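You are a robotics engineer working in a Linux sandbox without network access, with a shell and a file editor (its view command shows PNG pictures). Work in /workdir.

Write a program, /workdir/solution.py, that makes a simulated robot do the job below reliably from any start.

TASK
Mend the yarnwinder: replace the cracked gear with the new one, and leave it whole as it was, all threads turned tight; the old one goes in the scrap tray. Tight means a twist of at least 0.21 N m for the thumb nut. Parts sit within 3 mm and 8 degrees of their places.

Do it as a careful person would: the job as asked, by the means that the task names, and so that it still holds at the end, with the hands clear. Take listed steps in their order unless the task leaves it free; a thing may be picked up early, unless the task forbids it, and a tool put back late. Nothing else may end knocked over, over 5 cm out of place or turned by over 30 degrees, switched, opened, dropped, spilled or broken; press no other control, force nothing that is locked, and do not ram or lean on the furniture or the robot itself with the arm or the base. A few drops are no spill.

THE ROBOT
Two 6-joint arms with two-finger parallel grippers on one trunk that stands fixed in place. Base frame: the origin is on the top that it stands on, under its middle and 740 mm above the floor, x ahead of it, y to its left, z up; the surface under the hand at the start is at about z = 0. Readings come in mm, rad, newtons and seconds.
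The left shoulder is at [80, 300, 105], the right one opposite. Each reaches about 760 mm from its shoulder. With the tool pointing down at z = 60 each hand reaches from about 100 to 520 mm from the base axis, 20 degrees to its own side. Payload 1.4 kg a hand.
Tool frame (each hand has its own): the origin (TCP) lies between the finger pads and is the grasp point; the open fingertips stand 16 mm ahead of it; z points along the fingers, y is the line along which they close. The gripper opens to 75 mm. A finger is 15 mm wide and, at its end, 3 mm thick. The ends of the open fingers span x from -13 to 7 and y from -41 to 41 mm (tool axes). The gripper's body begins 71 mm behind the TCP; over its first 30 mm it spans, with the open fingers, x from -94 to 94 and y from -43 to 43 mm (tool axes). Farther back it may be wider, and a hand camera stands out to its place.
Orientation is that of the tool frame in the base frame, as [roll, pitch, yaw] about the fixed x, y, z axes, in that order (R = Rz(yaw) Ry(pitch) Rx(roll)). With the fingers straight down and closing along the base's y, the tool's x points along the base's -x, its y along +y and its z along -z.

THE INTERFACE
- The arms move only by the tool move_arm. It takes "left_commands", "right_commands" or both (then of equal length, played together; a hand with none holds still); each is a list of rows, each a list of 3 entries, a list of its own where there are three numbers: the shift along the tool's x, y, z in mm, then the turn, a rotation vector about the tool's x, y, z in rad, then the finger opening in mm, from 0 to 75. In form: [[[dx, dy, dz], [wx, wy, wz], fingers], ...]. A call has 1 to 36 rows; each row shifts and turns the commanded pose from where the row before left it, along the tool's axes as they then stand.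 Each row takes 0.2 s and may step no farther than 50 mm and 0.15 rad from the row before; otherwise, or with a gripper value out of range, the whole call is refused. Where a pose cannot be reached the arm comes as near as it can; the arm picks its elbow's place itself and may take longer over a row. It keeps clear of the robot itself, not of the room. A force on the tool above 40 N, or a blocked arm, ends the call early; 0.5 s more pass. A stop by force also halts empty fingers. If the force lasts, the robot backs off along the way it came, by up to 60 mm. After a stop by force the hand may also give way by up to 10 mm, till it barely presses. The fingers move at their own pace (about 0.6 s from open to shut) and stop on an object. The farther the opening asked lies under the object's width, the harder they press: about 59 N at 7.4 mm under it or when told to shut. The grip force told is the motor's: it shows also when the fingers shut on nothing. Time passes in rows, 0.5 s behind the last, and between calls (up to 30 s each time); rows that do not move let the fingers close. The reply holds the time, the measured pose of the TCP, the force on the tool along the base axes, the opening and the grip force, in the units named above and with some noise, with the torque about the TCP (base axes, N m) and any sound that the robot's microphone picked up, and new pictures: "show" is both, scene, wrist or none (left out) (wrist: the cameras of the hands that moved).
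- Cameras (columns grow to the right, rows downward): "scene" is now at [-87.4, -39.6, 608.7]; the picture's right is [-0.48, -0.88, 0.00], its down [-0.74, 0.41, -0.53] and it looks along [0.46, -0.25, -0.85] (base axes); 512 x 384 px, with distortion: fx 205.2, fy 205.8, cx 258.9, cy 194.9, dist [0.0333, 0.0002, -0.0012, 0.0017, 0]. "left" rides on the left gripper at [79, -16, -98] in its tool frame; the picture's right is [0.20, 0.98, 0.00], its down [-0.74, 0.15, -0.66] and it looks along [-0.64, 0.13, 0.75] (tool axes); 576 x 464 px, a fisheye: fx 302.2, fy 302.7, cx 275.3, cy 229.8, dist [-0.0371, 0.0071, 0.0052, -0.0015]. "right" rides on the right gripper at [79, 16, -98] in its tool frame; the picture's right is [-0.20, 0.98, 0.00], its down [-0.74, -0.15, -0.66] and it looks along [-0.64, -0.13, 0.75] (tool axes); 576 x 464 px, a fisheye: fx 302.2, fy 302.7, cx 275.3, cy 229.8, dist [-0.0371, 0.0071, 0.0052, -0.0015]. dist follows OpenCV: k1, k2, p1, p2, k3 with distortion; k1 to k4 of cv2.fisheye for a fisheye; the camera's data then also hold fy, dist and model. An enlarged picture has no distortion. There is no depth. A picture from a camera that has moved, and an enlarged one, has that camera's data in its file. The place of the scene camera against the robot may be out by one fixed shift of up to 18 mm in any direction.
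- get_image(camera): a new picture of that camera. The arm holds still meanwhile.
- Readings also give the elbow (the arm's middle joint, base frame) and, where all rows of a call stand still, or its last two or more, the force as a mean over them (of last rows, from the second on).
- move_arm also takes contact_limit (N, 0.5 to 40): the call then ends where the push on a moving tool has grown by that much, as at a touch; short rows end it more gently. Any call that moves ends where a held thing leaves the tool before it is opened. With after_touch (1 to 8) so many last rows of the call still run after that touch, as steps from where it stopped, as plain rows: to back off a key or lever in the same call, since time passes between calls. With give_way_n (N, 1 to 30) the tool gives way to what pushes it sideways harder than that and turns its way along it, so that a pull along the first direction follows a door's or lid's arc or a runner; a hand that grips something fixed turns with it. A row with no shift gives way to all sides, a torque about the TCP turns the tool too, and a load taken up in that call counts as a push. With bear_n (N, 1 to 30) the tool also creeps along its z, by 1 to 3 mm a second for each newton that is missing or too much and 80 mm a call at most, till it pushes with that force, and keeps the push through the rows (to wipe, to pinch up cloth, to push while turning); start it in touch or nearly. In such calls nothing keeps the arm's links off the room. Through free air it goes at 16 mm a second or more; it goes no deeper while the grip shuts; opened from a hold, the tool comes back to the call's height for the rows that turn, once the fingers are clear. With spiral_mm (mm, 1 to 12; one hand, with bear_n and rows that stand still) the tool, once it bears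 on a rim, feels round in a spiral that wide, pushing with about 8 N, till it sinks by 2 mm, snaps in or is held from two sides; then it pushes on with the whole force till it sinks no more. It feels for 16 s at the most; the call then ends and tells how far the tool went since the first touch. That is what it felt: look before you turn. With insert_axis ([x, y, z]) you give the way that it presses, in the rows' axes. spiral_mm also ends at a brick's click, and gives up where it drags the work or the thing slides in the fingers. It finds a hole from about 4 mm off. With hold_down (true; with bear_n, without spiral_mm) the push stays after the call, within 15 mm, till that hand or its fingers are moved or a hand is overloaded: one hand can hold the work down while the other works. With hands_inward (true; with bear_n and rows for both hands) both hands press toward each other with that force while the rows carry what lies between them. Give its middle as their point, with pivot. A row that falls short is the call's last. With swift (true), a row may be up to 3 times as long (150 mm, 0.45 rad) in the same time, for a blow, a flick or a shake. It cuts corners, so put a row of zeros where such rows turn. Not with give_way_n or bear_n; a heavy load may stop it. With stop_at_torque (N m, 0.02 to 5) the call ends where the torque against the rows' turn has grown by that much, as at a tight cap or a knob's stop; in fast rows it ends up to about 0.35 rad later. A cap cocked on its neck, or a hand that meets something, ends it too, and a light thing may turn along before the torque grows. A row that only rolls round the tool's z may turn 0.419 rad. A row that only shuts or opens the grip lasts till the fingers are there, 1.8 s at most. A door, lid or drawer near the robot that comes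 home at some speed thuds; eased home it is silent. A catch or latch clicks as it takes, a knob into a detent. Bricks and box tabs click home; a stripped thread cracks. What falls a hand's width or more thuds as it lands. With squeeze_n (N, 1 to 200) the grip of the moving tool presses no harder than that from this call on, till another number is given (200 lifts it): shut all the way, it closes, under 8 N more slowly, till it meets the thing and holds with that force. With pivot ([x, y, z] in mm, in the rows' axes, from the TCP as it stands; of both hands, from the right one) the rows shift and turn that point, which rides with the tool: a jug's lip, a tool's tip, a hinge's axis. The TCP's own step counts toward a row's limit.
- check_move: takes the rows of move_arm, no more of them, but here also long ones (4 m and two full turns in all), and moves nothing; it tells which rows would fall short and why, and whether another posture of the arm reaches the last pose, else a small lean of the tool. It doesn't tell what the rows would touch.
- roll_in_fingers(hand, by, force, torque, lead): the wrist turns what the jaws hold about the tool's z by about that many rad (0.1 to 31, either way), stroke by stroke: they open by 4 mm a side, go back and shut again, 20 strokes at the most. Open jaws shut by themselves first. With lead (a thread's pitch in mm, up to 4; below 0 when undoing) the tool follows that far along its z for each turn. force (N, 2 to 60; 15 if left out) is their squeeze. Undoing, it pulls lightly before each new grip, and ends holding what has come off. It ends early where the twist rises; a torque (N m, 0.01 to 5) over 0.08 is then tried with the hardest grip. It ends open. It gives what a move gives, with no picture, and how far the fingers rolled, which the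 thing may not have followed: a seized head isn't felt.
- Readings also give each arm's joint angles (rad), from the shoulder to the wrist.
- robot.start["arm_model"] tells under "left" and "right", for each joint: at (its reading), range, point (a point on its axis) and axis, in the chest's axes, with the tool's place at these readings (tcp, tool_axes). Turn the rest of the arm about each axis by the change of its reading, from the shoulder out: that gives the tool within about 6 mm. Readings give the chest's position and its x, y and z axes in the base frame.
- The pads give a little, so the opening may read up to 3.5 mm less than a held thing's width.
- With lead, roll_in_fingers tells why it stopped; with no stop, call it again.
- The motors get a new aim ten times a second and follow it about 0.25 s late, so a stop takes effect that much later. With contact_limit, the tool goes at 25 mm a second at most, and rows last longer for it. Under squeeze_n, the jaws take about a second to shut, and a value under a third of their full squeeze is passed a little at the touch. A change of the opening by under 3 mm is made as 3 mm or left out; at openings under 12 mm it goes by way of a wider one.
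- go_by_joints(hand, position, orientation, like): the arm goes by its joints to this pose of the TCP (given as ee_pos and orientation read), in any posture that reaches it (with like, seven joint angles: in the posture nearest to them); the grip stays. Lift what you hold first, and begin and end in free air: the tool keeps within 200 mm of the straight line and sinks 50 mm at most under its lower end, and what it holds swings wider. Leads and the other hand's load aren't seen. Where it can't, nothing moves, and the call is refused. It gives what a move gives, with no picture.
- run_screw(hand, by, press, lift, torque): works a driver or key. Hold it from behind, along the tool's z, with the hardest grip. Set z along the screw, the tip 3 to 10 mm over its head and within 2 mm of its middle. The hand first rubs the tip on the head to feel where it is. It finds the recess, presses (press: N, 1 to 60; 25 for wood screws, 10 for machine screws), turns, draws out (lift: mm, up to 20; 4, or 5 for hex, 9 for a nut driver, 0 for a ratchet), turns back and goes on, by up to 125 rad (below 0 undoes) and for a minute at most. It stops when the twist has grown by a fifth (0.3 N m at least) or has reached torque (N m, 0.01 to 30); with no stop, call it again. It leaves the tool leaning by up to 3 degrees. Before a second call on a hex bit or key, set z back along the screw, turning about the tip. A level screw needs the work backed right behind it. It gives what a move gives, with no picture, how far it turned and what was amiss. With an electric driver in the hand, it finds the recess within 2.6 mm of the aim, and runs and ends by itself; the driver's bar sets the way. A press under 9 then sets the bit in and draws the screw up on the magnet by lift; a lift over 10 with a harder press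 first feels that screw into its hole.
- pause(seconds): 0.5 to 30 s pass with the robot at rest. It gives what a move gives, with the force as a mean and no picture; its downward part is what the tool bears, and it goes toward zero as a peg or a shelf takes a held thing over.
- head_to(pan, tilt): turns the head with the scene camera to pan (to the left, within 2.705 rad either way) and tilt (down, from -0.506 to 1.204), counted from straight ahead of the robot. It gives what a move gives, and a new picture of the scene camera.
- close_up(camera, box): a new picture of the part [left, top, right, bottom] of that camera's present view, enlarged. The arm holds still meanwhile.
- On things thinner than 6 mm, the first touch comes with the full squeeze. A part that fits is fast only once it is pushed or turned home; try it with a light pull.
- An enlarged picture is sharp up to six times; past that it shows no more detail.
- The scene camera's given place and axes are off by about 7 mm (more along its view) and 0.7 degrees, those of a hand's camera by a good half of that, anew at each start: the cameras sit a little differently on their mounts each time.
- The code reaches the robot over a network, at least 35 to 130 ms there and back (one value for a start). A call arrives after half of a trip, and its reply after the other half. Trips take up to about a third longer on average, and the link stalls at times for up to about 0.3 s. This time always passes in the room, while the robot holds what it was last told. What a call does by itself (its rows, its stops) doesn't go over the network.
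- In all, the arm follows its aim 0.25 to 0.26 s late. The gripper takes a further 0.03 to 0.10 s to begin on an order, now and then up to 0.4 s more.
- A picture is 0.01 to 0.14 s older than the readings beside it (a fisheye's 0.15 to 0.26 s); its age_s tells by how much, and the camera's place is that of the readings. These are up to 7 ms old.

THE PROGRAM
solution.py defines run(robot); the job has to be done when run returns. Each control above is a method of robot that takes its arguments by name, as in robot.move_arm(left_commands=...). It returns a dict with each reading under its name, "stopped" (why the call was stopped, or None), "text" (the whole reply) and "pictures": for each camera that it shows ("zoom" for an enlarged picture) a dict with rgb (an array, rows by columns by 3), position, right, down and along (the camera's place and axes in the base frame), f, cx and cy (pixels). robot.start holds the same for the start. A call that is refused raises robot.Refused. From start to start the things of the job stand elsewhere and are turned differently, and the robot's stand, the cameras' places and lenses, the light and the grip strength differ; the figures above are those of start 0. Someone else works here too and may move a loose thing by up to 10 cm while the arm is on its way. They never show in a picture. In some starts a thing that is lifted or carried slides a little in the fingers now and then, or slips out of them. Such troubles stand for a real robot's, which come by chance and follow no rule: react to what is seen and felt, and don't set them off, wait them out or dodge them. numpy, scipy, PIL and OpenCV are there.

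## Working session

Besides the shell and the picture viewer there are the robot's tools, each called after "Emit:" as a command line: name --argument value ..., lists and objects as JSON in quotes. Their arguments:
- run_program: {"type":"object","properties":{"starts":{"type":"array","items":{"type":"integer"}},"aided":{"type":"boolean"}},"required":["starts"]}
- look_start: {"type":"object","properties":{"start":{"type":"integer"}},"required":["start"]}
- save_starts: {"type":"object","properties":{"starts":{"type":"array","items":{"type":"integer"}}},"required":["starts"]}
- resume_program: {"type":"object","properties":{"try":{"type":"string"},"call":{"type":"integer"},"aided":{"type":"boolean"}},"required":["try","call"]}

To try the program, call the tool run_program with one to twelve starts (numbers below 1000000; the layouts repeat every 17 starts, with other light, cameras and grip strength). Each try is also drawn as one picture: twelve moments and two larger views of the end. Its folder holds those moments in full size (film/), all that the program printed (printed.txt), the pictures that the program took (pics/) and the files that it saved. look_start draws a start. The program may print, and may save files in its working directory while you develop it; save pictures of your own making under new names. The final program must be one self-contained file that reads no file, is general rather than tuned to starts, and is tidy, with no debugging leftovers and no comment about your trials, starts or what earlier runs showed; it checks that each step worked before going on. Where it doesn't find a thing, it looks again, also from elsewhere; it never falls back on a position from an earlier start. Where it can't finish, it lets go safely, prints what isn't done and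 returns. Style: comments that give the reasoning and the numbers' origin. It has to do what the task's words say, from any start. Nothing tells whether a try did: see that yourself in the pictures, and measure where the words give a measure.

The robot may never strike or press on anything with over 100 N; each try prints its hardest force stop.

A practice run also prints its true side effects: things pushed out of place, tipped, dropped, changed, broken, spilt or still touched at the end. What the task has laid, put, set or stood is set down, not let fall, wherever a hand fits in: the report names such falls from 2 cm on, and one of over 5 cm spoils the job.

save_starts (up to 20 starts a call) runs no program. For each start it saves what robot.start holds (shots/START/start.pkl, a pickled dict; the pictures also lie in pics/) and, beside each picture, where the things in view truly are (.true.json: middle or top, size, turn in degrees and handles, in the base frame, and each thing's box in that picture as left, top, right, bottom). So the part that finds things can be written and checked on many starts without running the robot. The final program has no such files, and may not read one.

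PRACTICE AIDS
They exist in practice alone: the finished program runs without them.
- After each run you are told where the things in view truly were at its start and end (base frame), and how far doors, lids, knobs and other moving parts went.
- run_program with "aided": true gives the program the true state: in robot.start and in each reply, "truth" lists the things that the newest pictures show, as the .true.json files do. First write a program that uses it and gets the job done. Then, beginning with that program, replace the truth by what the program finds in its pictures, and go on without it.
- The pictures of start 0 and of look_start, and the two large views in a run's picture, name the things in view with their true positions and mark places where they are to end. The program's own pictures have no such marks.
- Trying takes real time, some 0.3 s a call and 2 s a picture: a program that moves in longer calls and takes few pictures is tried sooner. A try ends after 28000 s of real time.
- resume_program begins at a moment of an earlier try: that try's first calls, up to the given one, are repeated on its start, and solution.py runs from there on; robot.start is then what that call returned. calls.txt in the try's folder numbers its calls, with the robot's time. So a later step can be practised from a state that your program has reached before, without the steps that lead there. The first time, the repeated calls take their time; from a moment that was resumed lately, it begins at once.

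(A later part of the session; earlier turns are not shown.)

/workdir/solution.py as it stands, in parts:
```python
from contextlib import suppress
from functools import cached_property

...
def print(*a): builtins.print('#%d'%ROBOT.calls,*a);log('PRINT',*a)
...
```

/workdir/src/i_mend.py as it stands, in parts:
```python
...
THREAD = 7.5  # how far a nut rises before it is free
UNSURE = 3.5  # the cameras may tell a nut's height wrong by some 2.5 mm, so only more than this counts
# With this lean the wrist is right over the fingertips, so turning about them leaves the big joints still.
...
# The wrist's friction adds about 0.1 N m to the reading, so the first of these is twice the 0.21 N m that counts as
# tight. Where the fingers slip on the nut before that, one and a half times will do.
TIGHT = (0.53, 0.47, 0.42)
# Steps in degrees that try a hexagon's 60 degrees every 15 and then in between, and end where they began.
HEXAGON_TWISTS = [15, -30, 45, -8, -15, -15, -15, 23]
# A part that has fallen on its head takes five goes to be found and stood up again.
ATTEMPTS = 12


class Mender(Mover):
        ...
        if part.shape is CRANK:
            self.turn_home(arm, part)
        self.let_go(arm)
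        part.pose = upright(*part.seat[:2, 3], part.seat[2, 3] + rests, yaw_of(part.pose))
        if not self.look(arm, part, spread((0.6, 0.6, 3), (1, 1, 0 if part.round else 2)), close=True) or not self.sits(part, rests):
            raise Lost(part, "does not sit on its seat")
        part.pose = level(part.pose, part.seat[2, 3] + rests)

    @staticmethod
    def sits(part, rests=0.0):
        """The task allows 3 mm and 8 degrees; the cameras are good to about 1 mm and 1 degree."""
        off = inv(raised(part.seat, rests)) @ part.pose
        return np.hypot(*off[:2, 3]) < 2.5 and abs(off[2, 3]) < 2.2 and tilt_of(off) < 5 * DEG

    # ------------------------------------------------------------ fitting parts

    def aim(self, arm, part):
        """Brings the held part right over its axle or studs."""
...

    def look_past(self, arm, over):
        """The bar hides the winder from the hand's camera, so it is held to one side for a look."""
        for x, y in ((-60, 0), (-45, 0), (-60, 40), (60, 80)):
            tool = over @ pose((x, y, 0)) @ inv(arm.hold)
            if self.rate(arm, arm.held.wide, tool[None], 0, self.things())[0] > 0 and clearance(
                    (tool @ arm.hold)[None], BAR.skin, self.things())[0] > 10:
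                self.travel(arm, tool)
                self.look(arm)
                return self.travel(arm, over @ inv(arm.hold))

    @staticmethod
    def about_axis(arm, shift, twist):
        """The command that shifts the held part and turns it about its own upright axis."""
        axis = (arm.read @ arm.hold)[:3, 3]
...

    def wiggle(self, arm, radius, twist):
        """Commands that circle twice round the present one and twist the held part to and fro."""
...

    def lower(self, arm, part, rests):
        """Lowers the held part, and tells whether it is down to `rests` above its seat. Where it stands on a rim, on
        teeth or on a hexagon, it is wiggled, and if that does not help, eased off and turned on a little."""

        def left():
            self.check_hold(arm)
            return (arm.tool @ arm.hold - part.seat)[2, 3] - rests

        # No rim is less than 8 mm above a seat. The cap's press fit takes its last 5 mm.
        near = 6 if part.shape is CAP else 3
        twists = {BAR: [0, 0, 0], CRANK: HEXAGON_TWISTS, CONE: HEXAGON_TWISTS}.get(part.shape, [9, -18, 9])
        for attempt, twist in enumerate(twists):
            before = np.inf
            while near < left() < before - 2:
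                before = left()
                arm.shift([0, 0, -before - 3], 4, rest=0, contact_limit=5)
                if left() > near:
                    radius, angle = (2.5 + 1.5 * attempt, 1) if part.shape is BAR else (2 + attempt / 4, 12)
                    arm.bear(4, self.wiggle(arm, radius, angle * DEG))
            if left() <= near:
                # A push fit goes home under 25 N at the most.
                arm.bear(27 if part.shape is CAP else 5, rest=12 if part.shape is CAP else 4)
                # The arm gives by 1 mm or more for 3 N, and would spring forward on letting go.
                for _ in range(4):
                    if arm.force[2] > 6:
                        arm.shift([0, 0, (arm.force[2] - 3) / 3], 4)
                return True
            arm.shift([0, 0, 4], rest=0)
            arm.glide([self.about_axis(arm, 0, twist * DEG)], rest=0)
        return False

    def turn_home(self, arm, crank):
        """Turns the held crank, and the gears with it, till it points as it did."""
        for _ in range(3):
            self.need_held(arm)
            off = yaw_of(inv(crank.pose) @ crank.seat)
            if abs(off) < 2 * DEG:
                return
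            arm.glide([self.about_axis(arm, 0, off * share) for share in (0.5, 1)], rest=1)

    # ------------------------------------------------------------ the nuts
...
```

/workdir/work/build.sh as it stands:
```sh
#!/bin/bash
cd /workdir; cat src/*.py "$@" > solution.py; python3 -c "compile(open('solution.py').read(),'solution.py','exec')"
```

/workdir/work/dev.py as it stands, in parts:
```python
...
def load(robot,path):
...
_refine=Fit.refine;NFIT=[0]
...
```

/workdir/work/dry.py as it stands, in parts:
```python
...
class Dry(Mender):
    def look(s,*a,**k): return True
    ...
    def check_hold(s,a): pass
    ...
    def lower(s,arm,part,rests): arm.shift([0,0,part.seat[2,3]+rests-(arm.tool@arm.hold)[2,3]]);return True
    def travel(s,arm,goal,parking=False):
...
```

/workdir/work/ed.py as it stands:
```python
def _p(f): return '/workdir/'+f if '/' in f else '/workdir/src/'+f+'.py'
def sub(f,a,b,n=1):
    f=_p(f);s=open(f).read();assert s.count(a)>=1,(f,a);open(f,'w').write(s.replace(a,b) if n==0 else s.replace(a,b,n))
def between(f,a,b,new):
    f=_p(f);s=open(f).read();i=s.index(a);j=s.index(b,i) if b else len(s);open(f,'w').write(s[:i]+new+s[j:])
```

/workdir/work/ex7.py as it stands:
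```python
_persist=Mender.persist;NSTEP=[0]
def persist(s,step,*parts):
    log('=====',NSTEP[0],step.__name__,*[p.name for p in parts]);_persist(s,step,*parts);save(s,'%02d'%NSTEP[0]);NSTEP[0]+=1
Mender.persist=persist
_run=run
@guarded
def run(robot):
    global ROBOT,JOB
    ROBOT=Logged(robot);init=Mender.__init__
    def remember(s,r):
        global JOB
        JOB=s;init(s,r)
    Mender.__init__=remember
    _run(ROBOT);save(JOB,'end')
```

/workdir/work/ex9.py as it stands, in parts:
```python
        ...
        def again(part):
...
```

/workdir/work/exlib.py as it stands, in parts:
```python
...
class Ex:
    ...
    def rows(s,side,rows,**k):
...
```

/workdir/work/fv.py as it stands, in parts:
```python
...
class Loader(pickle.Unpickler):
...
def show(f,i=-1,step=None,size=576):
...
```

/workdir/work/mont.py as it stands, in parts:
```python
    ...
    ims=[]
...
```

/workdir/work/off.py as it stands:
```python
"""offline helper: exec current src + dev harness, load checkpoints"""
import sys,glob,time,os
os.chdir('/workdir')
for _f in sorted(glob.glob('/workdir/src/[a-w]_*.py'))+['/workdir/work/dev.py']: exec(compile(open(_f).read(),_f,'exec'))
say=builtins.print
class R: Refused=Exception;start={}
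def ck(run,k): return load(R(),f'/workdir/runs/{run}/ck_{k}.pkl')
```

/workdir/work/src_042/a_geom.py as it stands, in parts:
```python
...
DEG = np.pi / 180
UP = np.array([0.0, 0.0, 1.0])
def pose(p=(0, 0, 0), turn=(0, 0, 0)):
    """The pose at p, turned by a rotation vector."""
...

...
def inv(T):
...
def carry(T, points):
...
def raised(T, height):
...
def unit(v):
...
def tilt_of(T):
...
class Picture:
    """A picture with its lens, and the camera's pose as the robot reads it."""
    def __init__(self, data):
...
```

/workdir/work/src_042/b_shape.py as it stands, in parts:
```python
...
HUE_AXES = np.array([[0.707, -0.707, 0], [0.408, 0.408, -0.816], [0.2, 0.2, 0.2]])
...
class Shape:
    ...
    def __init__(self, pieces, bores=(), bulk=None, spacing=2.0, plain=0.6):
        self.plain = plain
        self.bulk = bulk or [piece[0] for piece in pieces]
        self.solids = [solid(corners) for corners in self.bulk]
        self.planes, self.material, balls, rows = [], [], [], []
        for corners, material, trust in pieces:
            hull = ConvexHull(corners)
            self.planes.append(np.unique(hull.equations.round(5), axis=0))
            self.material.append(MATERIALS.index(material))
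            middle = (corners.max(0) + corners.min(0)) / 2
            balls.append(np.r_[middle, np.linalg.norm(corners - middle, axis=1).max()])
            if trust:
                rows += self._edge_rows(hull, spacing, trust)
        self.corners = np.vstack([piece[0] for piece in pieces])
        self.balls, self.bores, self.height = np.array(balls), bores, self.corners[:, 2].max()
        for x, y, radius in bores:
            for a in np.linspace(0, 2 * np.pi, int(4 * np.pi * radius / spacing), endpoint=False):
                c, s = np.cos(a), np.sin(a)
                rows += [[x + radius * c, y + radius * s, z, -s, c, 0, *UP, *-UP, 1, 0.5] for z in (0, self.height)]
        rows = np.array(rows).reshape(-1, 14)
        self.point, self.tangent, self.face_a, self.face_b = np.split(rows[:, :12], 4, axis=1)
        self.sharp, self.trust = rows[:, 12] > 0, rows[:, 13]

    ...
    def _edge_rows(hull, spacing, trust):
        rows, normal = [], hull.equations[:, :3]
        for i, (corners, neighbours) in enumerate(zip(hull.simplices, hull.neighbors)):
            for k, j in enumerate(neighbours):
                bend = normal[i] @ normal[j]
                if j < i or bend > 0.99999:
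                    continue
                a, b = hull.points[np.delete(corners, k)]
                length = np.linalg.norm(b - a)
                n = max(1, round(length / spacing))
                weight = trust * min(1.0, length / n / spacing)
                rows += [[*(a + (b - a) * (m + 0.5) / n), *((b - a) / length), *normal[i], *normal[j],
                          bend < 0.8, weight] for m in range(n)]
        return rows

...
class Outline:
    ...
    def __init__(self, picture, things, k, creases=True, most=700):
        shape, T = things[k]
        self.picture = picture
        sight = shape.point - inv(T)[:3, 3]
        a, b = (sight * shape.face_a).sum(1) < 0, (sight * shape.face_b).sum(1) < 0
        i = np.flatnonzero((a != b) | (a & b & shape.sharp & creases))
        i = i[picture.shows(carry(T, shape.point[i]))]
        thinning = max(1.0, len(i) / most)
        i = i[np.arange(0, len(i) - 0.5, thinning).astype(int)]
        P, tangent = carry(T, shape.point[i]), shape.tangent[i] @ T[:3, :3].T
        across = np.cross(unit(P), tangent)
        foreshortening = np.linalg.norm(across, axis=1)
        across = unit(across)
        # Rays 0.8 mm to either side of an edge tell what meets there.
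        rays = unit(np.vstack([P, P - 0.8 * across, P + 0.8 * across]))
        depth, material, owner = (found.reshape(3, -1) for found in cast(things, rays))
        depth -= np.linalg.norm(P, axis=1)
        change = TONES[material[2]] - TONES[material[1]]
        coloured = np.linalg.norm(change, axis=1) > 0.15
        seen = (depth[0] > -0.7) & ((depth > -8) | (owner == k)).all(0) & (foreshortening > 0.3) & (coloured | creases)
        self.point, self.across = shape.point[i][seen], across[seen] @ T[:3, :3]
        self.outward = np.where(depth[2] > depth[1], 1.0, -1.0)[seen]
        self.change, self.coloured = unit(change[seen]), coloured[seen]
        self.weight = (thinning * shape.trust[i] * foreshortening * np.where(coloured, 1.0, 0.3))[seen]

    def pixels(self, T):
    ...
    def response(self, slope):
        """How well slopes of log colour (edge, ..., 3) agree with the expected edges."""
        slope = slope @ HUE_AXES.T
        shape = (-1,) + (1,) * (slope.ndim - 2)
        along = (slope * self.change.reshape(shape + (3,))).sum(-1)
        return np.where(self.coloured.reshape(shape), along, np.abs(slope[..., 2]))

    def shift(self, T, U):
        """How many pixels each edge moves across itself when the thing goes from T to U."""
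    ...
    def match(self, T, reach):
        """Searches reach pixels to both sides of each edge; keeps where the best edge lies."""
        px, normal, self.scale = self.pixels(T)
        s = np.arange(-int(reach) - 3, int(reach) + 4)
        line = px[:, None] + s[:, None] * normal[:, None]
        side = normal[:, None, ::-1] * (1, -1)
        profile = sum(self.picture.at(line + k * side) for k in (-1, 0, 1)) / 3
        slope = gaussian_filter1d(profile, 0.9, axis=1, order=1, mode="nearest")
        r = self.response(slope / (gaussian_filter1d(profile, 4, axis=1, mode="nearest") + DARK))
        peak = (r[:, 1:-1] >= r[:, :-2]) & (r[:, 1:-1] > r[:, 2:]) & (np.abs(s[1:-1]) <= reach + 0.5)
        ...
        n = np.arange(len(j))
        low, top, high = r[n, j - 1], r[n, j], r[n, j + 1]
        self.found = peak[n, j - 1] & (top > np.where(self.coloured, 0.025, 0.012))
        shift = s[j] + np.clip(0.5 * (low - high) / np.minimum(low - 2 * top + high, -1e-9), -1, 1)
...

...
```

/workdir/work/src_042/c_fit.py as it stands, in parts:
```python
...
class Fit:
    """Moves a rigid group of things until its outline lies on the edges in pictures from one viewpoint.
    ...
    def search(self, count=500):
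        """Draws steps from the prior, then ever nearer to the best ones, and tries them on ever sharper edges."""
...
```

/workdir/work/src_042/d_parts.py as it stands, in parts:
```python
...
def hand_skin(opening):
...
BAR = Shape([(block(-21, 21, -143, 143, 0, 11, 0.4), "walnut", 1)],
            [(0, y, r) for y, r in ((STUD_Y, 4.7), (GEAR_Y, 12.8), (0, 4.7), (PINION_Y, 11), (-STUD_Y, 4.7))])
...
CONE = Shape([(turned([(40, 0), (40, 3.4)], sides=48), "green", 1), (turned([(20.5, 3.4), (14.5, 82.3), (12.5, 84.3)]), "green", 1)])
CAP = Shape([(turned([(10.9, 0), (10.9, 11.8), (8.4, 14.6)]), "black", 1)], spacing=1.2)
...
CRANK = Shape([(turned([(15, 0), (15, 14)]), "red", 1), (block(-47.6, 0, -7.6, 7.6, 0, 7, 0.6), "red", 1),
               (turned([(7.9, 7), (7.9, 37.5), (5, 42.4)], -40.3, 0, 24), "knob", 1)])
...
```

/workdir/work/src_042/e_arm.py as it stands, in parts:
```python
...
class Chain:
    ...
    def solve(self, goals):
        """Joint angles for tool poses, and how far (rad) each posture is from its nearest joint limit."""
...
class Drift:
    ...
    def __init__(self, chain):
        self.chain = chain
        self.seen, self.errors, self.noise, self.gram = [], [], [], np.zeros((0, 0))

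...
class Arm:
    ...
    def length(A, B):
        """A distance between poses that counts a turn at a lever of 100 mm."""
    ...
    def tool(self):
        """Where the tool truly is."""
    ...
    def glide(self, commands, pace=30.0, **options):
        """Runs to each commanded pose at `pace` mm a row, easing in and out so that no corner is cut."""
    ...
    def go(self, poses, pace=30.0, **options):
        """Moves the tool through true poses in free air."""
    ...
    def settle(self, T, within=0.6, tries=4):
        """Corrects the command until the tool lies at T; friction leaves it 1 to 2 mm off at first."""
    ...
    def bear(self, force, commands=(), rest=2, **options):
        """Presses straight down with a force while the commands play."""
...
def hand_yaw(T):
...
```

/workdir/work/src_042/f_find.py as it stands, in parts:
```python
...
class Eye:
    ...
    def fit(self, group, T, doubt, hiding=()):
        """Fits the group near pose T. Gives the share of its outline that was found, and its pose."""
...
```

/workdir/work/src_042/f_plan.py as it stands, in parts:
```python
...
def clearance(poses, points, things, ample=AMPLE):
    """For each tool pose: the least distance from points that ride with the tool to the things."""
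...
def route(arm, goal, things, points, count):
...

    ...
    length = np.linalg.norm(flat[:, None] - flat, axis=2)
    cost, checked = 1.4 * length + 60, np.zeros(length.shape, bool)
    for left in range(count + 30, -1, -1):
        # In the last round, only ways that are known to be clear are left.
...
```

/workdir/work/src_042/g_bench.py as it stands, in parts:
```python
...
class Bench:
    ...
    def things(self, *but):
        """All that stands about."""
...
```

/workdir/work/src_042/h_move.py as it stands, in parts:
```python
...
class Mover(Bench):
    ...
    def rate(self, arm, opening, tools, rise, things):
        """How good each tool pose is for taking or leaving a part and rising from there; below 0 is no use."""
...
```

```bash
cd /workdir; cat > /tmp/w.py <<'EOF'
exec(open('/workdir/work/off.py').read())
job=ck('042_start81','t132');arm=job.arms[0]
say([(T[:3,3].round(),round(hand_yaw(T)/DEG)) for T in arm.tried]);say([(T[:3,3].round(),round(hand_yaw(T@inv(arm.hold))/DEG)) for T in arm.held.trail]);say(arm.chain.range[5]/DEG,arm.q/DEG)
for run,k in (('042_start79','t258'),('040_start62','t263')):
    job=ck(run,k);arm=job.arms[0];say(run,arm.tool[:3,3].round(),arm.held.name,arm.held.pose[:3,3].round(),arm.tried[-1][:3,3].round())
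    pts=np.vstack([hand_skin(arm.held.width),carry(arm.hold,arm.held.shape.skin)])
    for h in (0,5,10,15,20,30,40): say('  ',h,arm.chain.solve(raised(arm.read,h))[1].round(2),[(t.name,clearance(raised(arm.tool,h)[None],pts,[t]).round()[0]) for t in job.things() if clearance(raised(arm.tool,h)[None],pts,[t])[0]<30])
EOF
python3 /tmp/w.py
```

```text
[(array([ 265., -379.,   58.]), -34)]
[(array([ 275., -374.,  128.]), -23)]
[-118.  118.] [  53.23   16.39   85.49   82.22   76.78 -116.88]
042_start79 [216. -76. 119.] bridge bar [216. -77. 102.] [320. -71.  57.]
   0 [0.2] [('winder', np.float64(8.0)), ('cone pinion', np.float64(19.0)), ('cracked gear', np.float64(18.0))]
   5 [0.18] [('winder', np.float64(13.0)), ('cone pinion', np.float64(24.0)), ('cracked gear', np.float64(23.0))]
   10 [0.16] [('winder', np.float64(18.0)), ('cone pinion', np.float64(29.0)), ('cracked gear', np.float64(28.0))]
   15 [0.14] [('winder', np.float64(22.0))]
   20 [0.12] [('winder', np.float64(22.0))]
   30 [0.08] [('winder', np.float64(22.0))]
   40 [0.04] [('winder', np.float64(27.0))]
040_start62 [204. -68. 120.] bridge bar [204. -68. 101.] [308.   1.  59.]
   0 [0.2] [('winder', np.float64(7.0)), ('cone pinion', np.float64(17.0)), ('cracked gear', np.float64(17.0))]
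   5 [0.18] [('winder', np.float64(12.0)), ('cone pinion', np.float64(22.0)), ('cracked gear', np.float64(22.0))]
   10 [0.16] [('winder', np.float64(17.0)), ('cone pinion', np.float64(27.0)), ('cracked gear', np.float64(27.0))]
   15 [0.14] [('winder', np.float64(21.0))]
   20 [0.12] [('winder', np.float64(21.0))]
   30 [0.08] [('winder', np.float64(22.0))]
   40 [0.04] [('winder', np.float64(26.0))]
```

```bash
cd /workdir; cat > /tmp/e4.py <<'EOF'
exec(open('/workdir/work/ed.py').read())
sub('f_plan','''    cost, checked = 1.4 * length + 60, np.zeros(length.shape, bool)
''','''    # Nearly half a turn might be made the other way round once the poses are set right, so 150 degrees is the most.
    too_far = np.einsum("aij,bij->ab", nodes[:, :3, :3], nodes[:, :3, :3]) < 1 + 2 * np.cos(150 * DEG)
    cost, checked = np.where(too_far, np.inf, 1.4 * length + 60), np.zeros(length.shape, bool)
''')
sub('i_mend','''# tight. Where the fingers slip on the nut before that, one and a half times will do.
TIGHT = (0.53, 0.47, 0.42)
''','''# tight. Where the fingers slip on the nut before that, the next ones will do; the last still leaves 0.26 N m.
TIGHT = (0.53, 0.47, 0.42, 0.37)
''')
sub('i_mend','''HEXAGON_TWISTS = [15, -30, 45, -8, -15, -15, -15, 23]
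''','''HEXAGON_TWISTS = [15, -30, 45, -8, -15, -15, -15, 23]
# Where else the bar is tried, across and along it. A stud's bevel finds its hole from 1.8 mm off.
BAR_SHIFTS = [(-2.5, 0), (2.5, 0), (0, -2.5), (0, 2.5), (0, 0)]
''')
sub('i_mend','''        """The task allows 3 mm and 8 degrees; the cameras are good to about 1 mm and 1 degree."""
        off = inv(raised(part.seat, rests)) @ part.pose
        return np.hypot(*off[:2, 3]) < 2.5 and abs(off[2, 3]) < 2.2 and tilt_of(off) < 5 * DEG
''','''        """The task allows 3 mm and 8 degrees. A part that has caught on something stands 8 mm too high or more;
        the crank hangs by 5 degrees on its hexagon till the cap holds it down."""
        off = inv(raised(part.seat, rests)) @ part.pose
        return np.hypot(*off[:2, 3]) < 2.5 and abs(off[2, 3]) < UNSURE and tilt_of(off) < 7 * DEG
''')
sub('i_mend','''the cameras may tell a nut's height wrong''','''the cameras may tell a part's height wrong''')
between('i_mend','    def look_past(self','    @staticmethod\n    def about_axis','''    def look_past(self, arm, over):
        """The bar hides the winder from the hand's camera, so it is held to one side for a look. That is taken on the
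        way back, so that the joints' play lies the same way round as it will over the studs."""
        for side in np.array([(-75, 0, 0), (-58, 0, 0), (-75, 50, 0), (75, 100, 0)]):
            tool = over @ pose(side) @ inv(arm.hold)
            if self.rate(arm, arm.held.wide, tool[None], 0, self.things())[0] > 0 and clearance(
                    (tool @ arm.hold)[None], BAR.skin, self.things())[0] > 10:
                self.travel(arm, tool)
                self.travel(arm, over @ pose(0.8 * side) @ inv(arm.hold))
                self.look(arm)
                return self.travel(arm, over @ inv(arm.hold))

''')
between('i_mend','    def lower(self','    def turn_home','''    def lower(self, arm, part, rests):
        """Lowers the held part, and tells whether it is down to `rests` above its seat. Where it stands on a rim, on
        teeth or on a hexagon, it is wiggled, and if that does not help, eased off and turned or shifted a little."""

        def left():
            self.check_hold(arm)
            return (arm.tool @ arm.hold - part.seat)[2, 3] - rests

        # No rim is less than 8 mm above a seat. The cap's press fit takes its last 2 mm or so.
        near, aimed = 6 if part.shape is CAP else 3, arm.tool
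        changes = {BAR: BAR_SHIFTS, CRANK: HEXAGON_TWISTS, CONE: HEXAGON_TWISTS}.get(part.shape, [9, -18, 9])
        for attempt, change in enumerate(changes):
            before = np.inf
            while near < left() < before - 2:
                before = left()
                arm.shift([0, 0, -before - 3], 4, rest=0, contact_limit=5)
                if left() > near:
                    radius, twist = (3, 1) if part.shape is BAR else (2 + attempt / 4, 12)
                    arm.bear(4, self.wiggle(arm, radius, twist * DEG))
            if left() <= near:
                self.press_home(arm, part)
                return True
            if part.shape is BAR:
                arm.shift([0, 0, (aimed - arm.tool)[2, 3]], 6)
                arm.settle(pose(part.seat[:3, :2] @ change) @ aimed)
            else:
                arm.shift([0, 0, 4], rest=0)
                arm.glide([self.about_axis(arm, 0, change * DEG)], rest=0)
        return False

    @staticmethod
    def press_home(arm, part):
        """The cap is a push fit: it snaps home under 25 N at the most. The other parts only have to touch down."""
        for force in (27, 30) if part.shape is CAP else (5,):
            arm.bear(force, rest=12 if part.shape is CAP else 4)
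            if "snap" in arm.reply["text"]:
                break
        # The arm gives by 1 mm or more for 3 N, and would spring forward on letting go.
        for _ in range(4):
            if arm.force[2] > 6:
                arm.shift([0, 0, (arm.force[2] - 3) / 3], 4)

''')
EOF
python3 /tmp/e4.py; work/build.sh work/dev.py work/ex7.py; grep -h -A7 "heard: snap" runs/042_start7[5-8]/log.txt | grep "send" | cut -c1-160; (OMP_NUM_THREADS=1 python3 work/dry.py 4 7 10 0 > /tmp/d1.txt 2>&1 &) ; OMP_NUM_THREADS=1 python3 work/dry.py 4 11 13 15 5; cat /tmp/d1.txt
```

```text
   send       #811 t1392 r [208.4 -77.1  96.9] yaw 21 lean 11 r-c [-0.8 -1.6 -7.3  0.1 -0.1  0.5] F [-0. -1. 23.] Mz -0.08 w 20.7
   send       #812 t1394 r [209.4 -75.7 101.1] yaw 21 lean 11 r-c [ 0.9  1.4 -2.4  0.3 -0.3  0.1] F [-2. -3. 20.] Mz -0.02 w 20.7
   send       #592 t1076 r [310.5 -87.   96.5] yaw 30 lean 11 r-c [-1.8 -1.2 -5.9 -0.1 -0.2  0.5] F [ 1. -0. 24.] Mz 0.0 w 21.1
   send       #593 t1078 r [311.8 -86.  100.5] yaw 30 lean 12 r-c [ 1.3  0.9 -3.2  0.2 -0.4  0. ] F [-2. -3. 18.] Mz -0.04 w 21.1
   send       #591 t1106 r [319.5 -34.7  95.2] yaw 40 lean 11 r-c [-1.  -1.7 -7.6  0.5 -0.3 -0. ] F [-1.  0. 23.] Mz -0.02 w 20.8
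   send       #592 t1108 r [320.7 -33.1  98.8] yaw 40 lean 11 r-c [ 1.2  1.6 -2.8  0.2 -0.3 -0. ] F [-3. -2. 21.] Mz 0.0 w 20.8
   send       #843 t1356 l [228.4 -87.4  95.9] yaw -41 lean 11 r-c [-1.2  1.7 -6.4 -0.3 -0.1  0.2] F [ 0.  1. 23.] Mz -0.02 w 20.7
   send       #844 t1358 l [229.5 -88.8  98.9] yaw -41 lean 11 r-c [ 1.2 -1.4 -3.8 -0.2  0.1 -0. ] F [-1.  4. 18.] Mz -0.03 w 20.7
11 coneR(103,-83) capR(116,84) cranR(164,108,-22) nutR*(164,156) nutR(296,-287) barR(320,-11,0) gearR(224,-287) carries 19 sim 830 cpu 27 route 16 []
13 coneR(152,-95) capR(272,60) cranR(224,48,-44) nutR(272,-384) nutR(200,-468) barR(235,144,90) gearR(332,60) carries 19 sim 764 cpu 18 route 9 []
15 coneR(320,-240) capR(212,143) cranR(140,96,0) nutL(320,191) nutR(140,-95) barL(211,-48,0) gearR(128,-11) carries 19 sim 778 cpu 18 route 9 []
5 coneR(319,-180) capR(140,83) cranR(128,0,44) nutL(320,252) nutR(140,-84) barL(212,71,0) gearR(211,-144) carries 19 sim 791 cpu 19 route 11 []
7 coneR(103,-84) capR(115,47) cranR(235,72,22) nutR(295,107) nutR(140,-503) barR(271,-347,-67) gearR(79,95) carries 19 sim 841 cpu 31 route 20 []
10 coneR(223,-359) capR(223,71) cranR(79,95,0) nutR(247,131) nutR(140,-503) barR(163,95,-22) gearR(80,-563) carries 19 sim 901 cpu 25 route 16 []
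0 coneR(127,-107) capR(104,71) cranR(271,-359,0) nutR(188,-479) nutR(128,-515) barR(224,95,67) gearR*(188,-407) carries 19 sim 786 cpu 21 route 11 []
```

```bash
cd /workdir; cat > /tmp/e5.py <<'EOF'
exec(open('/workdir/work/ed.py').read())
sub('a_geom','''from contextlib import suppress
''','''"""Mends the yarnwinder: strips it down to the cracked gear, scraps that, and rebuilds it round the new one.

The arms' readings are off by millimetres and degrees, while the fits leave about 1 mm of play. So all things are
modelled as convex pieces, with sizes measured from pictures, and their outlines are fitted to what the cameras show.
The winder is the reference: each sight of it tells a hand where it truly is, and each part is found again before it
is taken, in the fingers, and after it is let go. Grasps, ways and places to lay parts aside are planned from the
same models. A step that goes wrong raises Trouble; then the hands are freed, lost parts are sought and stood up,
and the step is tried again.
"""
from contextlib import suppress
''')
EOF
python3 /tmp/e5.py; work/build.sh; awk 'length>125{print FILENAME": "FNR": "length}' src/*.py; python3 -m pyflakes solution.py 2>&1 | head; python3 - <<'EOF'
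import ast,re
s=open('/workdir/solution.py').read();t=ast.parse(s)
names=[n.name for n in ast.walk(t) if isinstance(n,(ast.FunctionDef,ast.ClassDef))]+[x.id for n in t.body if isinstance(n,ast.Assign) for tt in n.targets for x in ast.walk(tt) if isinstance(x,ast.Name)]
print([n for n in names if len(re.findall(r'\b%s\b'%n,s))<2])
attrs={n.attr for n in ast.walk(t) if isinstance(n,ast.Attribute) and isinstance(n.ctx,ast.Store)};loads={n.attr for n in ast.walk(t) if isinstance(n,ast.Attribute) and isinstance(n.ctx,ast.Load)}
print(attrs-loads)
EOF
grep -n "creases" src/*.py | cut -c1-150
```

```text
src/d_parts.py: 29: 126
src/d_parts.py: 52: 126
src/d_parts.py: 62: 133
src/d_parts.py: 69: 133
src/f_find.py: 136: 127
src/f_find.py: 144: 129
src/f_find.py: 187: 129
src/f_plan.py: 71: 135
src/g_bench.py: 9: 131
src/g_bench.py: 74: 130
src/g_bench.py: 83: 130
src/g_bench.py: 171: 129
src/g_bench.py: 214: 132
src/g_bench.py: 312: 130
src/g_bench.py: 320: 131
src/h_move.py: 21: 126
src/h_move.py: 67: 127
src/h_move.py: 133: 126
src/h_move.py: 332: 130
src/h_move.py: 359: 127
src/i_mend.py: 40: 130
src/i_mend.py: 95: 133
src/i_mend.py: 408: 126
python3.13: No module named pyflakes
[]
{'noise'}
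src/b_shape.py:165:    def __init__(self, picture, things, k, creases=True, most=700):
src/b_shape.py:170:        i = np.flatnonzero((a != b) | (a & b & shape.sharp & creases))
src/b_shape.py:184:        seen = (depth[0] > -0.7) & ((depth > -8) | (owner == k)).all(0) & (foreshortening > 0.3) & (coloured | creases)
src/c_fit.py:20:    def __init__(self, pictures, group, others, about, doubt, creases=False):
src/c_fit.py:22:        self.about, self.doubt, self.creases = about, doubt, creases
src/c_fit.py:33:        lines = [(Outline(picture, things, k, self.creases, most), T) for k, (_, T) in enumerate(self.group)]
```

```bash
cd /workdir; cat > /tmp/e6.py <<'EOF'
exec(open('/workdir/work/ed.py').read())
sub('b_shape','-s, c, 0, *UP, *-UP, 1, 0.5] for z','-s, c, 0, *UP, *-UP, 0.5] for z')
sub('b_shape','reshape(-1, 14)','reshape(-1, 13)')
sub('b_shape','self.sharp, self.trust = rows[:, 12] > 0, rows[:, 13]','self.trust = rows[:, 12]')
sub('b_shape','''                bend = normal[i] @ normal[j]
                if j < i or bend > 0.99999:''','''                if j < i or normal[i] @ normal[j] > 0.99999:''')
sub('b_shape','''*normal[i], *normal[j],
                          bend < 0.8, weight] for m in range(n)]''','''*normal[i], *normal[j], weight]
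                         for m in range(n)]''')
sub('b_shape','def __init__(self, picture, things, k, creases=True, most=700):','def __init__(self, picture, things, k, most):')
sub('b_shape','''        a, b = (sight * shape.face_a).sum(1) < 0, (sight * shape.face_b).sum(1) < 0
        i = np.flatnonzero((a != b) | (a & b & shape.sharp & creases))
''','''        # An outline runs where one of an edge's two faces is turned to the camera and the other is not.
        i = np.flatnonzero(((sight * shape.face_a).sum(1) < 0) != ((sight * shape.face_b).sum(1) < 0))
''')
sub('b_shape','& (foreshortening > 0.3) & (coloured | creases)','& (foreshortening > 0.3) & coloured')
sub('b_shape','''        self.change, self.coloured = unit(change[seen]), coloured[seen]
        self.weight = (thinning * shape.trust[i] * foreshortening * np.where(coloured, 1.0, 0.3))[seen]
''','''        self.change, self.weight = unit(change[seen]), (thinning * shape.trust[i] * foreshortening)[seen]
''')
sub('b_shape','''        slope = slope @ HUE_AXES.T
        shape = (-1,) + (1,) * (slope.ndim - 2)
        along = (slope * self.change.reshape(shape + (3,))).sum(-1)
        return np.where(self.coloured.reshape(shape), along, np.abs(slope[..., 2]))
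''','''        return (slope @ HUE_AXES.T * self.change[:, None]).sum(-1)
''')
sub('b_shape','(edge, ..., 3) agree','(edge, sample, colour) agree')
sub('b_shape','(top > np.where(self.coloured, 0.025, 0.012))','(top > 0.025)')
sub('c_fit','about, doubt, creases=False):','about, doubt):')
sub('c_fit','self.about, self.doubt, self.creases = about, doubt, creases','self.about, self.doubt = about, doubt')
sub('c_fit','k, self.creases, most)','k, most)')
sub('e_arm','self.seen, self.errors, self.noise, self.gram = [], [], [], np.zeros((0, 0))','self.seen, self.errors, self.gram = [], [], np.zeros((0, 0))')
EOF
cat > /tmp/reg.py <<'EOF'
exec(open('/workdir/work/off.py').read())
for f in sorted(glob.glob('/workdir/runs/042_start8[01]/fit_*.pkl'))[::6][:8]:
    d=Loader(open(f,'rb')).load()
    if not d['group']: continue
    pics=[Picture(dict(p,rgb=cv2.imdecode(p['rgb'],1))) for p in d['pics']];fit=_refine(Fit(pics,d['group'],d['others'],d['about'],d['doubt']).search())
    say(round(fit.quality,4),fit.step.round(3).sum())
EOF
python3 /tmp/reg.py > /tmp/r1.txt; python3 /tmp/e6.py; python3 /tmp/reg.py > /tmp/r2.txt; cmp /tmp/r1.txt /tmp/r2.txt && wc -l /tmp/r2.txt; grep -n "creases\|coloured" work/fv.py work/zo.py; awk 'length>120{print FILENAME":"FNR": "$0}' src/*.py | cut -c5- | wc -l
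```

```text
8 /tmp/r2.txt
work/fv.py:11:    m=f.motion(step);im=draw(f.pictures[i],[(s,m@T) for s,T in f.group]+f.others,1.0,creases=f.creases,which=range(len(f.group)))
45
```

```bash
cd /workdir; grep -n "creases\|Outline\|coloured" work/vis.py work/*.py | grep -v "^work/t[0-9]" | sort -u | cut -c1-200 | head; awk 'length>120{print FILENAME":"FNR": "$0}' src/*.py | cut -c5-
```

```text
work/bundle.py:20:                o=Outline(pic,things,m,creases)
work/bundle.py:3:def bundle(builders,D,free,views,theta,sig,reaches=(8,6,4,3,3),creases=False,dsig=3.0,verbose=True,theta0=None):
work/fv.py:11:    m=f.motion(step);im=draw(f.pictures[i],[(s,m@T) for s,T in f.group]+f.others,1.0,creases=f.creases,which=range(len(f.group)))
work/gears3.py:12:Dn,th=bundle(B,D,free,views(),np.zeros(len(sig)),sig,reaches=(9,7,5,4,3,3),creases=True,dsig=2.0)
work/gears3.py:7:        th=np.zeros(len(sig));th[6*i+5]=a*DEG;t=[(sh[kk],T) for kk,T in mk(v,k,o)(th)];ol=Outline(v['P'][1],t,m,True)
work/gears5.py:15:Dn,th=bundle(B,D,'nr nv n0 nw nbore'.split(),V,np.zeros(len(sig)),sig,reaches=(7,5,4,3,3),creases=False,dsig=2)
work/model0.py:26:            o=Outline(pic,things,k,False)
work/vis.py:12:        o=Outline(pic,things,k,creases,most=5000)
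work/vis.py:15:        for p,c in zip(px,o.coloured):
work/vis.py:9:def draw(pic,things,scale=1.5,creases=True,which=None,crop=None):
a_geom.py:167:         """By how much (log brightness) a spot 5 mm wide at T, in the camera's frame, is darker than a ring 14 mm wide."""
c_fit.py:48:             scatter = width * np.sqrt(sum(line.weight @ line.shift(self.motion() @ T, self.motion(self.step + d) @ T) ** 2
c_fit.py:58:             steps = np.vstack([best, np.repeat(best, 25, 0) + width * rng.standard_normal((25 * len(best), 6)) @ root.T])
d_parts.py:29:     return [(piece, material, 1) for piece in [turned([(root, z), (root, z + 10)], sides=48)] + teeth(count, sections, phase)]
d_parts.py:52:              + [(turned([(3.8, 18), (3.8, 18.6), (2.3, 19.8)], x, y, 16), "steel", 1) for x in (38, -38) for y in (135, -135)]
d_parts.py:58: FLUTE = [(r - bevel, w, z) for r, w in ((14.8, 0.4), (13.5, 2.7)) for bevel, z in ((0.6, 5), (0, 5.6), (0, 14.4), (0.6, 15))]
d_parts.py:62: CONE = Shape([(turned([(40, 0), (40, 3.4)], sides=48), "green", 1), (turned([(20.5, 3.4), (14.5, 82.3), (12.5, 84.3)]), "green", 1)])
d_parts.py:69: DOUBLE = Shape(wheel("blue", 20, 26.2, 12) + [(turned([(9.8, 22), (9.8, 35)]), "blue", 1), (turned([(15, 0), (15, 12)]), "blue", 0)],
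e_arm.py:59:         # As check_move tells, the robot keeps its wrist, the middle of its hand and its camera so far from the arms' feet.
e_arm.py:96:         bend = 1.5 ** 2 * np.exp(-0.5 * apart / 1.2 ** 2) + 0.5 ** 2 * np.exp(-0.5 * apart.sum(1, keepdims=True) / 0.8 ** 2)
e_arm.py:144:         self.tried = []  # tool poses that the present step has missed or gripped in; another go is better made otherwise
f_find.py:136:         outside = np.minimum(*(self.sample(maps[counts.argmax()], poses, ring + z * UP) for z in (0, np.median(points[:, 2]))))
f_find.py:143:         ring = np.array([carry(upright(yaw=yaw), (np.ptp(shape.corners, axis=0).max() + 10, 0, 10)) for yaw in YAWS[::4]])
f_find.py:144:         return points[np.argsort(0.6 * self.sample(image, poses, ring).mean(1) - self.sample(image, poses, cloud).mean(1))[:250]]
f_find.py:182:         ink = cv2.GaussianBlur(np.minimum(1, 2 * cv2.morphologyEx(blue, cv2.MORPH_BLACKHAT, np.ones((15, 15)))), (0, 0), 1.2)
f_find.py:184:         dark, bare = (carry(LEAN, [(0, 202.5 - 15 * j, 292.5 - 15 * i) for i, j in np.argwhere(marks == m)]) for m in "#.")
f_find.py:187:             score = self.sample(ink, poses, dark[::thinning]).mean(1) - self.sample(ink, poses, bare[::2 * thinning - 1]).mean(1)
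f_plan.py:69:             p = start[:3, 3] + shares[:3] * (goal - start)[:3, 3] + rng.normal(0, 40 + 90 * width, 3) * (rng.random(3) < 0.5)
f_plan.py:71:         p[2] = rng.uniform(ends[:, 2, 3].max() if k % 8 > 3 else ends[:, 2, 3].min(), max(230 - 70 * steady, ends[:, 2, 3].max() + 20))
g_bench.py:9: KNOBS = {OLD_GEAR: [(0, 44, 24)], NEW_GEAR: [(0, 44, 24)], DOUBLE: [(0, 5, 33)], CONE: [(0, 58, 32.5)], CRANK: [(-40.3, 26, 15.8)]}
g_bench.py:51:         return hand_pose((0, 0, height), yaw, lean) @ pose((2.5 * (self.shape is NUT), 0, 4 * (abs(np.sin(lean)) > 0.7)))
g_bench.py:74:             yield self.roomy([upright(yaw=yaw) @ pose((x + 7, 0, z), (0, slant * DEG, 0)) @ hand_pose((0, 0, -7), side * 90 * DEG)
g_bench.py:83:             turns = [(tilt, 0) for tilt in ((0, 20, 45, 90) if self.shape in STUBBY else (0, 14, 28, 42, 70, 100, 120, 140, 160))]
g_bench.py:171:         return points[(TABLE_TOP.distance(carry(inv(self.base.pose), points)) < -margin) & (STAND.distance(points + 2 * UP) > 6)]
g_bench.py:214:         fit = Fit(pictures, self.view(arm, group), self.cover(arm, group), camera @ pose(tool[:3, 3]), 2 * doubt + spread(0.7, 0.2))
g_bench.py:297:         hiding = [(shape, camera @ T) for shape, T in arm.hand_shapes() + self.view(arm, [arm.held] if arm.held else [])]
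g_bench.py:312:         yaws = yaw_of(thing.pose) + np.array(range(-30, 31, 6) if thing.shape is BAR else range(0, 360, 15 if flat else 30)) * DEG
g_bench.py:320:             guesses = [([rest], lowered(standing(points, yaws), carry(rest, thing.shape.skin), below)) for rest in thing.tumbles()]
h_move.py:15:             joints = arm.chain.solve(nudged_all(np.r_[tools[i], raised(tools[i], rise)], -error))[1].reshape(2, -1).min(0)
h_move.py:21:                                       clearance(tools[i], points[points[:, 2] >= 0], things) + 5, lowest(tools[i], BODY) - 5])
h_move.py:23:             value = 15 + np.minimum(room, 16) + 60 * np.minimum(joints, 0.2) - 3 * swing[i] - 8 * np.abs(lean - 10 * DEG)
h_move.py:67:         cost = (np.linalg.norm((places - part.seat)[:, :2, 3], axis=1) + 2 * (behind + self.cramp(places[:, :3, 3])) - 4 * room
h_move.py:133:         choices = [(d, turn, lean) for d in (230, 280, 340, 420) for turn in np.arange(-100, 101, 20) * DEG for lean in LEANS]
h_move.py:135:         # The fingers fill the picture from its middle down; the point is put 14 degrees above that, or else farther out.
h_move.py:137:             tools = np.array([hand_pose((0, 0, 0), arm.bearing(point) + side + turn, lean) for _, turn, lean in choices])
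h_move.py:332:         now, soon, then = (clearance(standing(share * steps) @ part.pose, part.shape.skin, things, 60.0) for share in (0, 0.3, 1))
h_move.py:336:         for step in steps[np.argsort(self.cramp(steps + part.pose[:3, 3]) - then - 10 * np.minimum(soon - now, 4))[:12]]:
h_move.py:359:         apart = {p: np.hypot(*(p.pose - part.pose)[:2, 3]) for p in self.parts.values() if p is not part and p in self.loose()}
i_mend.py:37:             if not any(self.watch(arm, middle, side) and self.calibrate(arm) and self.look(arm) for side in (0, 0.4, -0.4)):
i_mend.py:40:         new, tray = Part("new gear", NEW_GEAR, old.seat, old.width, old.low, old.entry), Thing("scrap tray", TRAY, self.base.pose)
i_mend.py:95:         if not self.look(arm, part, spread((0.6, 0.6, 3), (1, 1, 0 if part.round else 2)), close=True) or not self.sits(part, rests):
i_mend.py:279:                 self.stroke(arm, [nut.width - 7] + self.swing(arm, nut, first, last, height - 1.5, PITCH), squeeze_n=200)
i_mend.py:345:                 if self.spot_thing(self.hand_eye(arm), part, 70 + 60 * abs(side), flat=False) and self.confirm(part, side):
i_mend.py:359:         """One view leaves open how far off a part is and which way it lies, so it has to show from two of three sides."""
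i_mend.py:408:         return ([("take off the " + p.name, self.take_off, p) for p in others] + [("scrap the cracked gear", self.scrap, old)]
```

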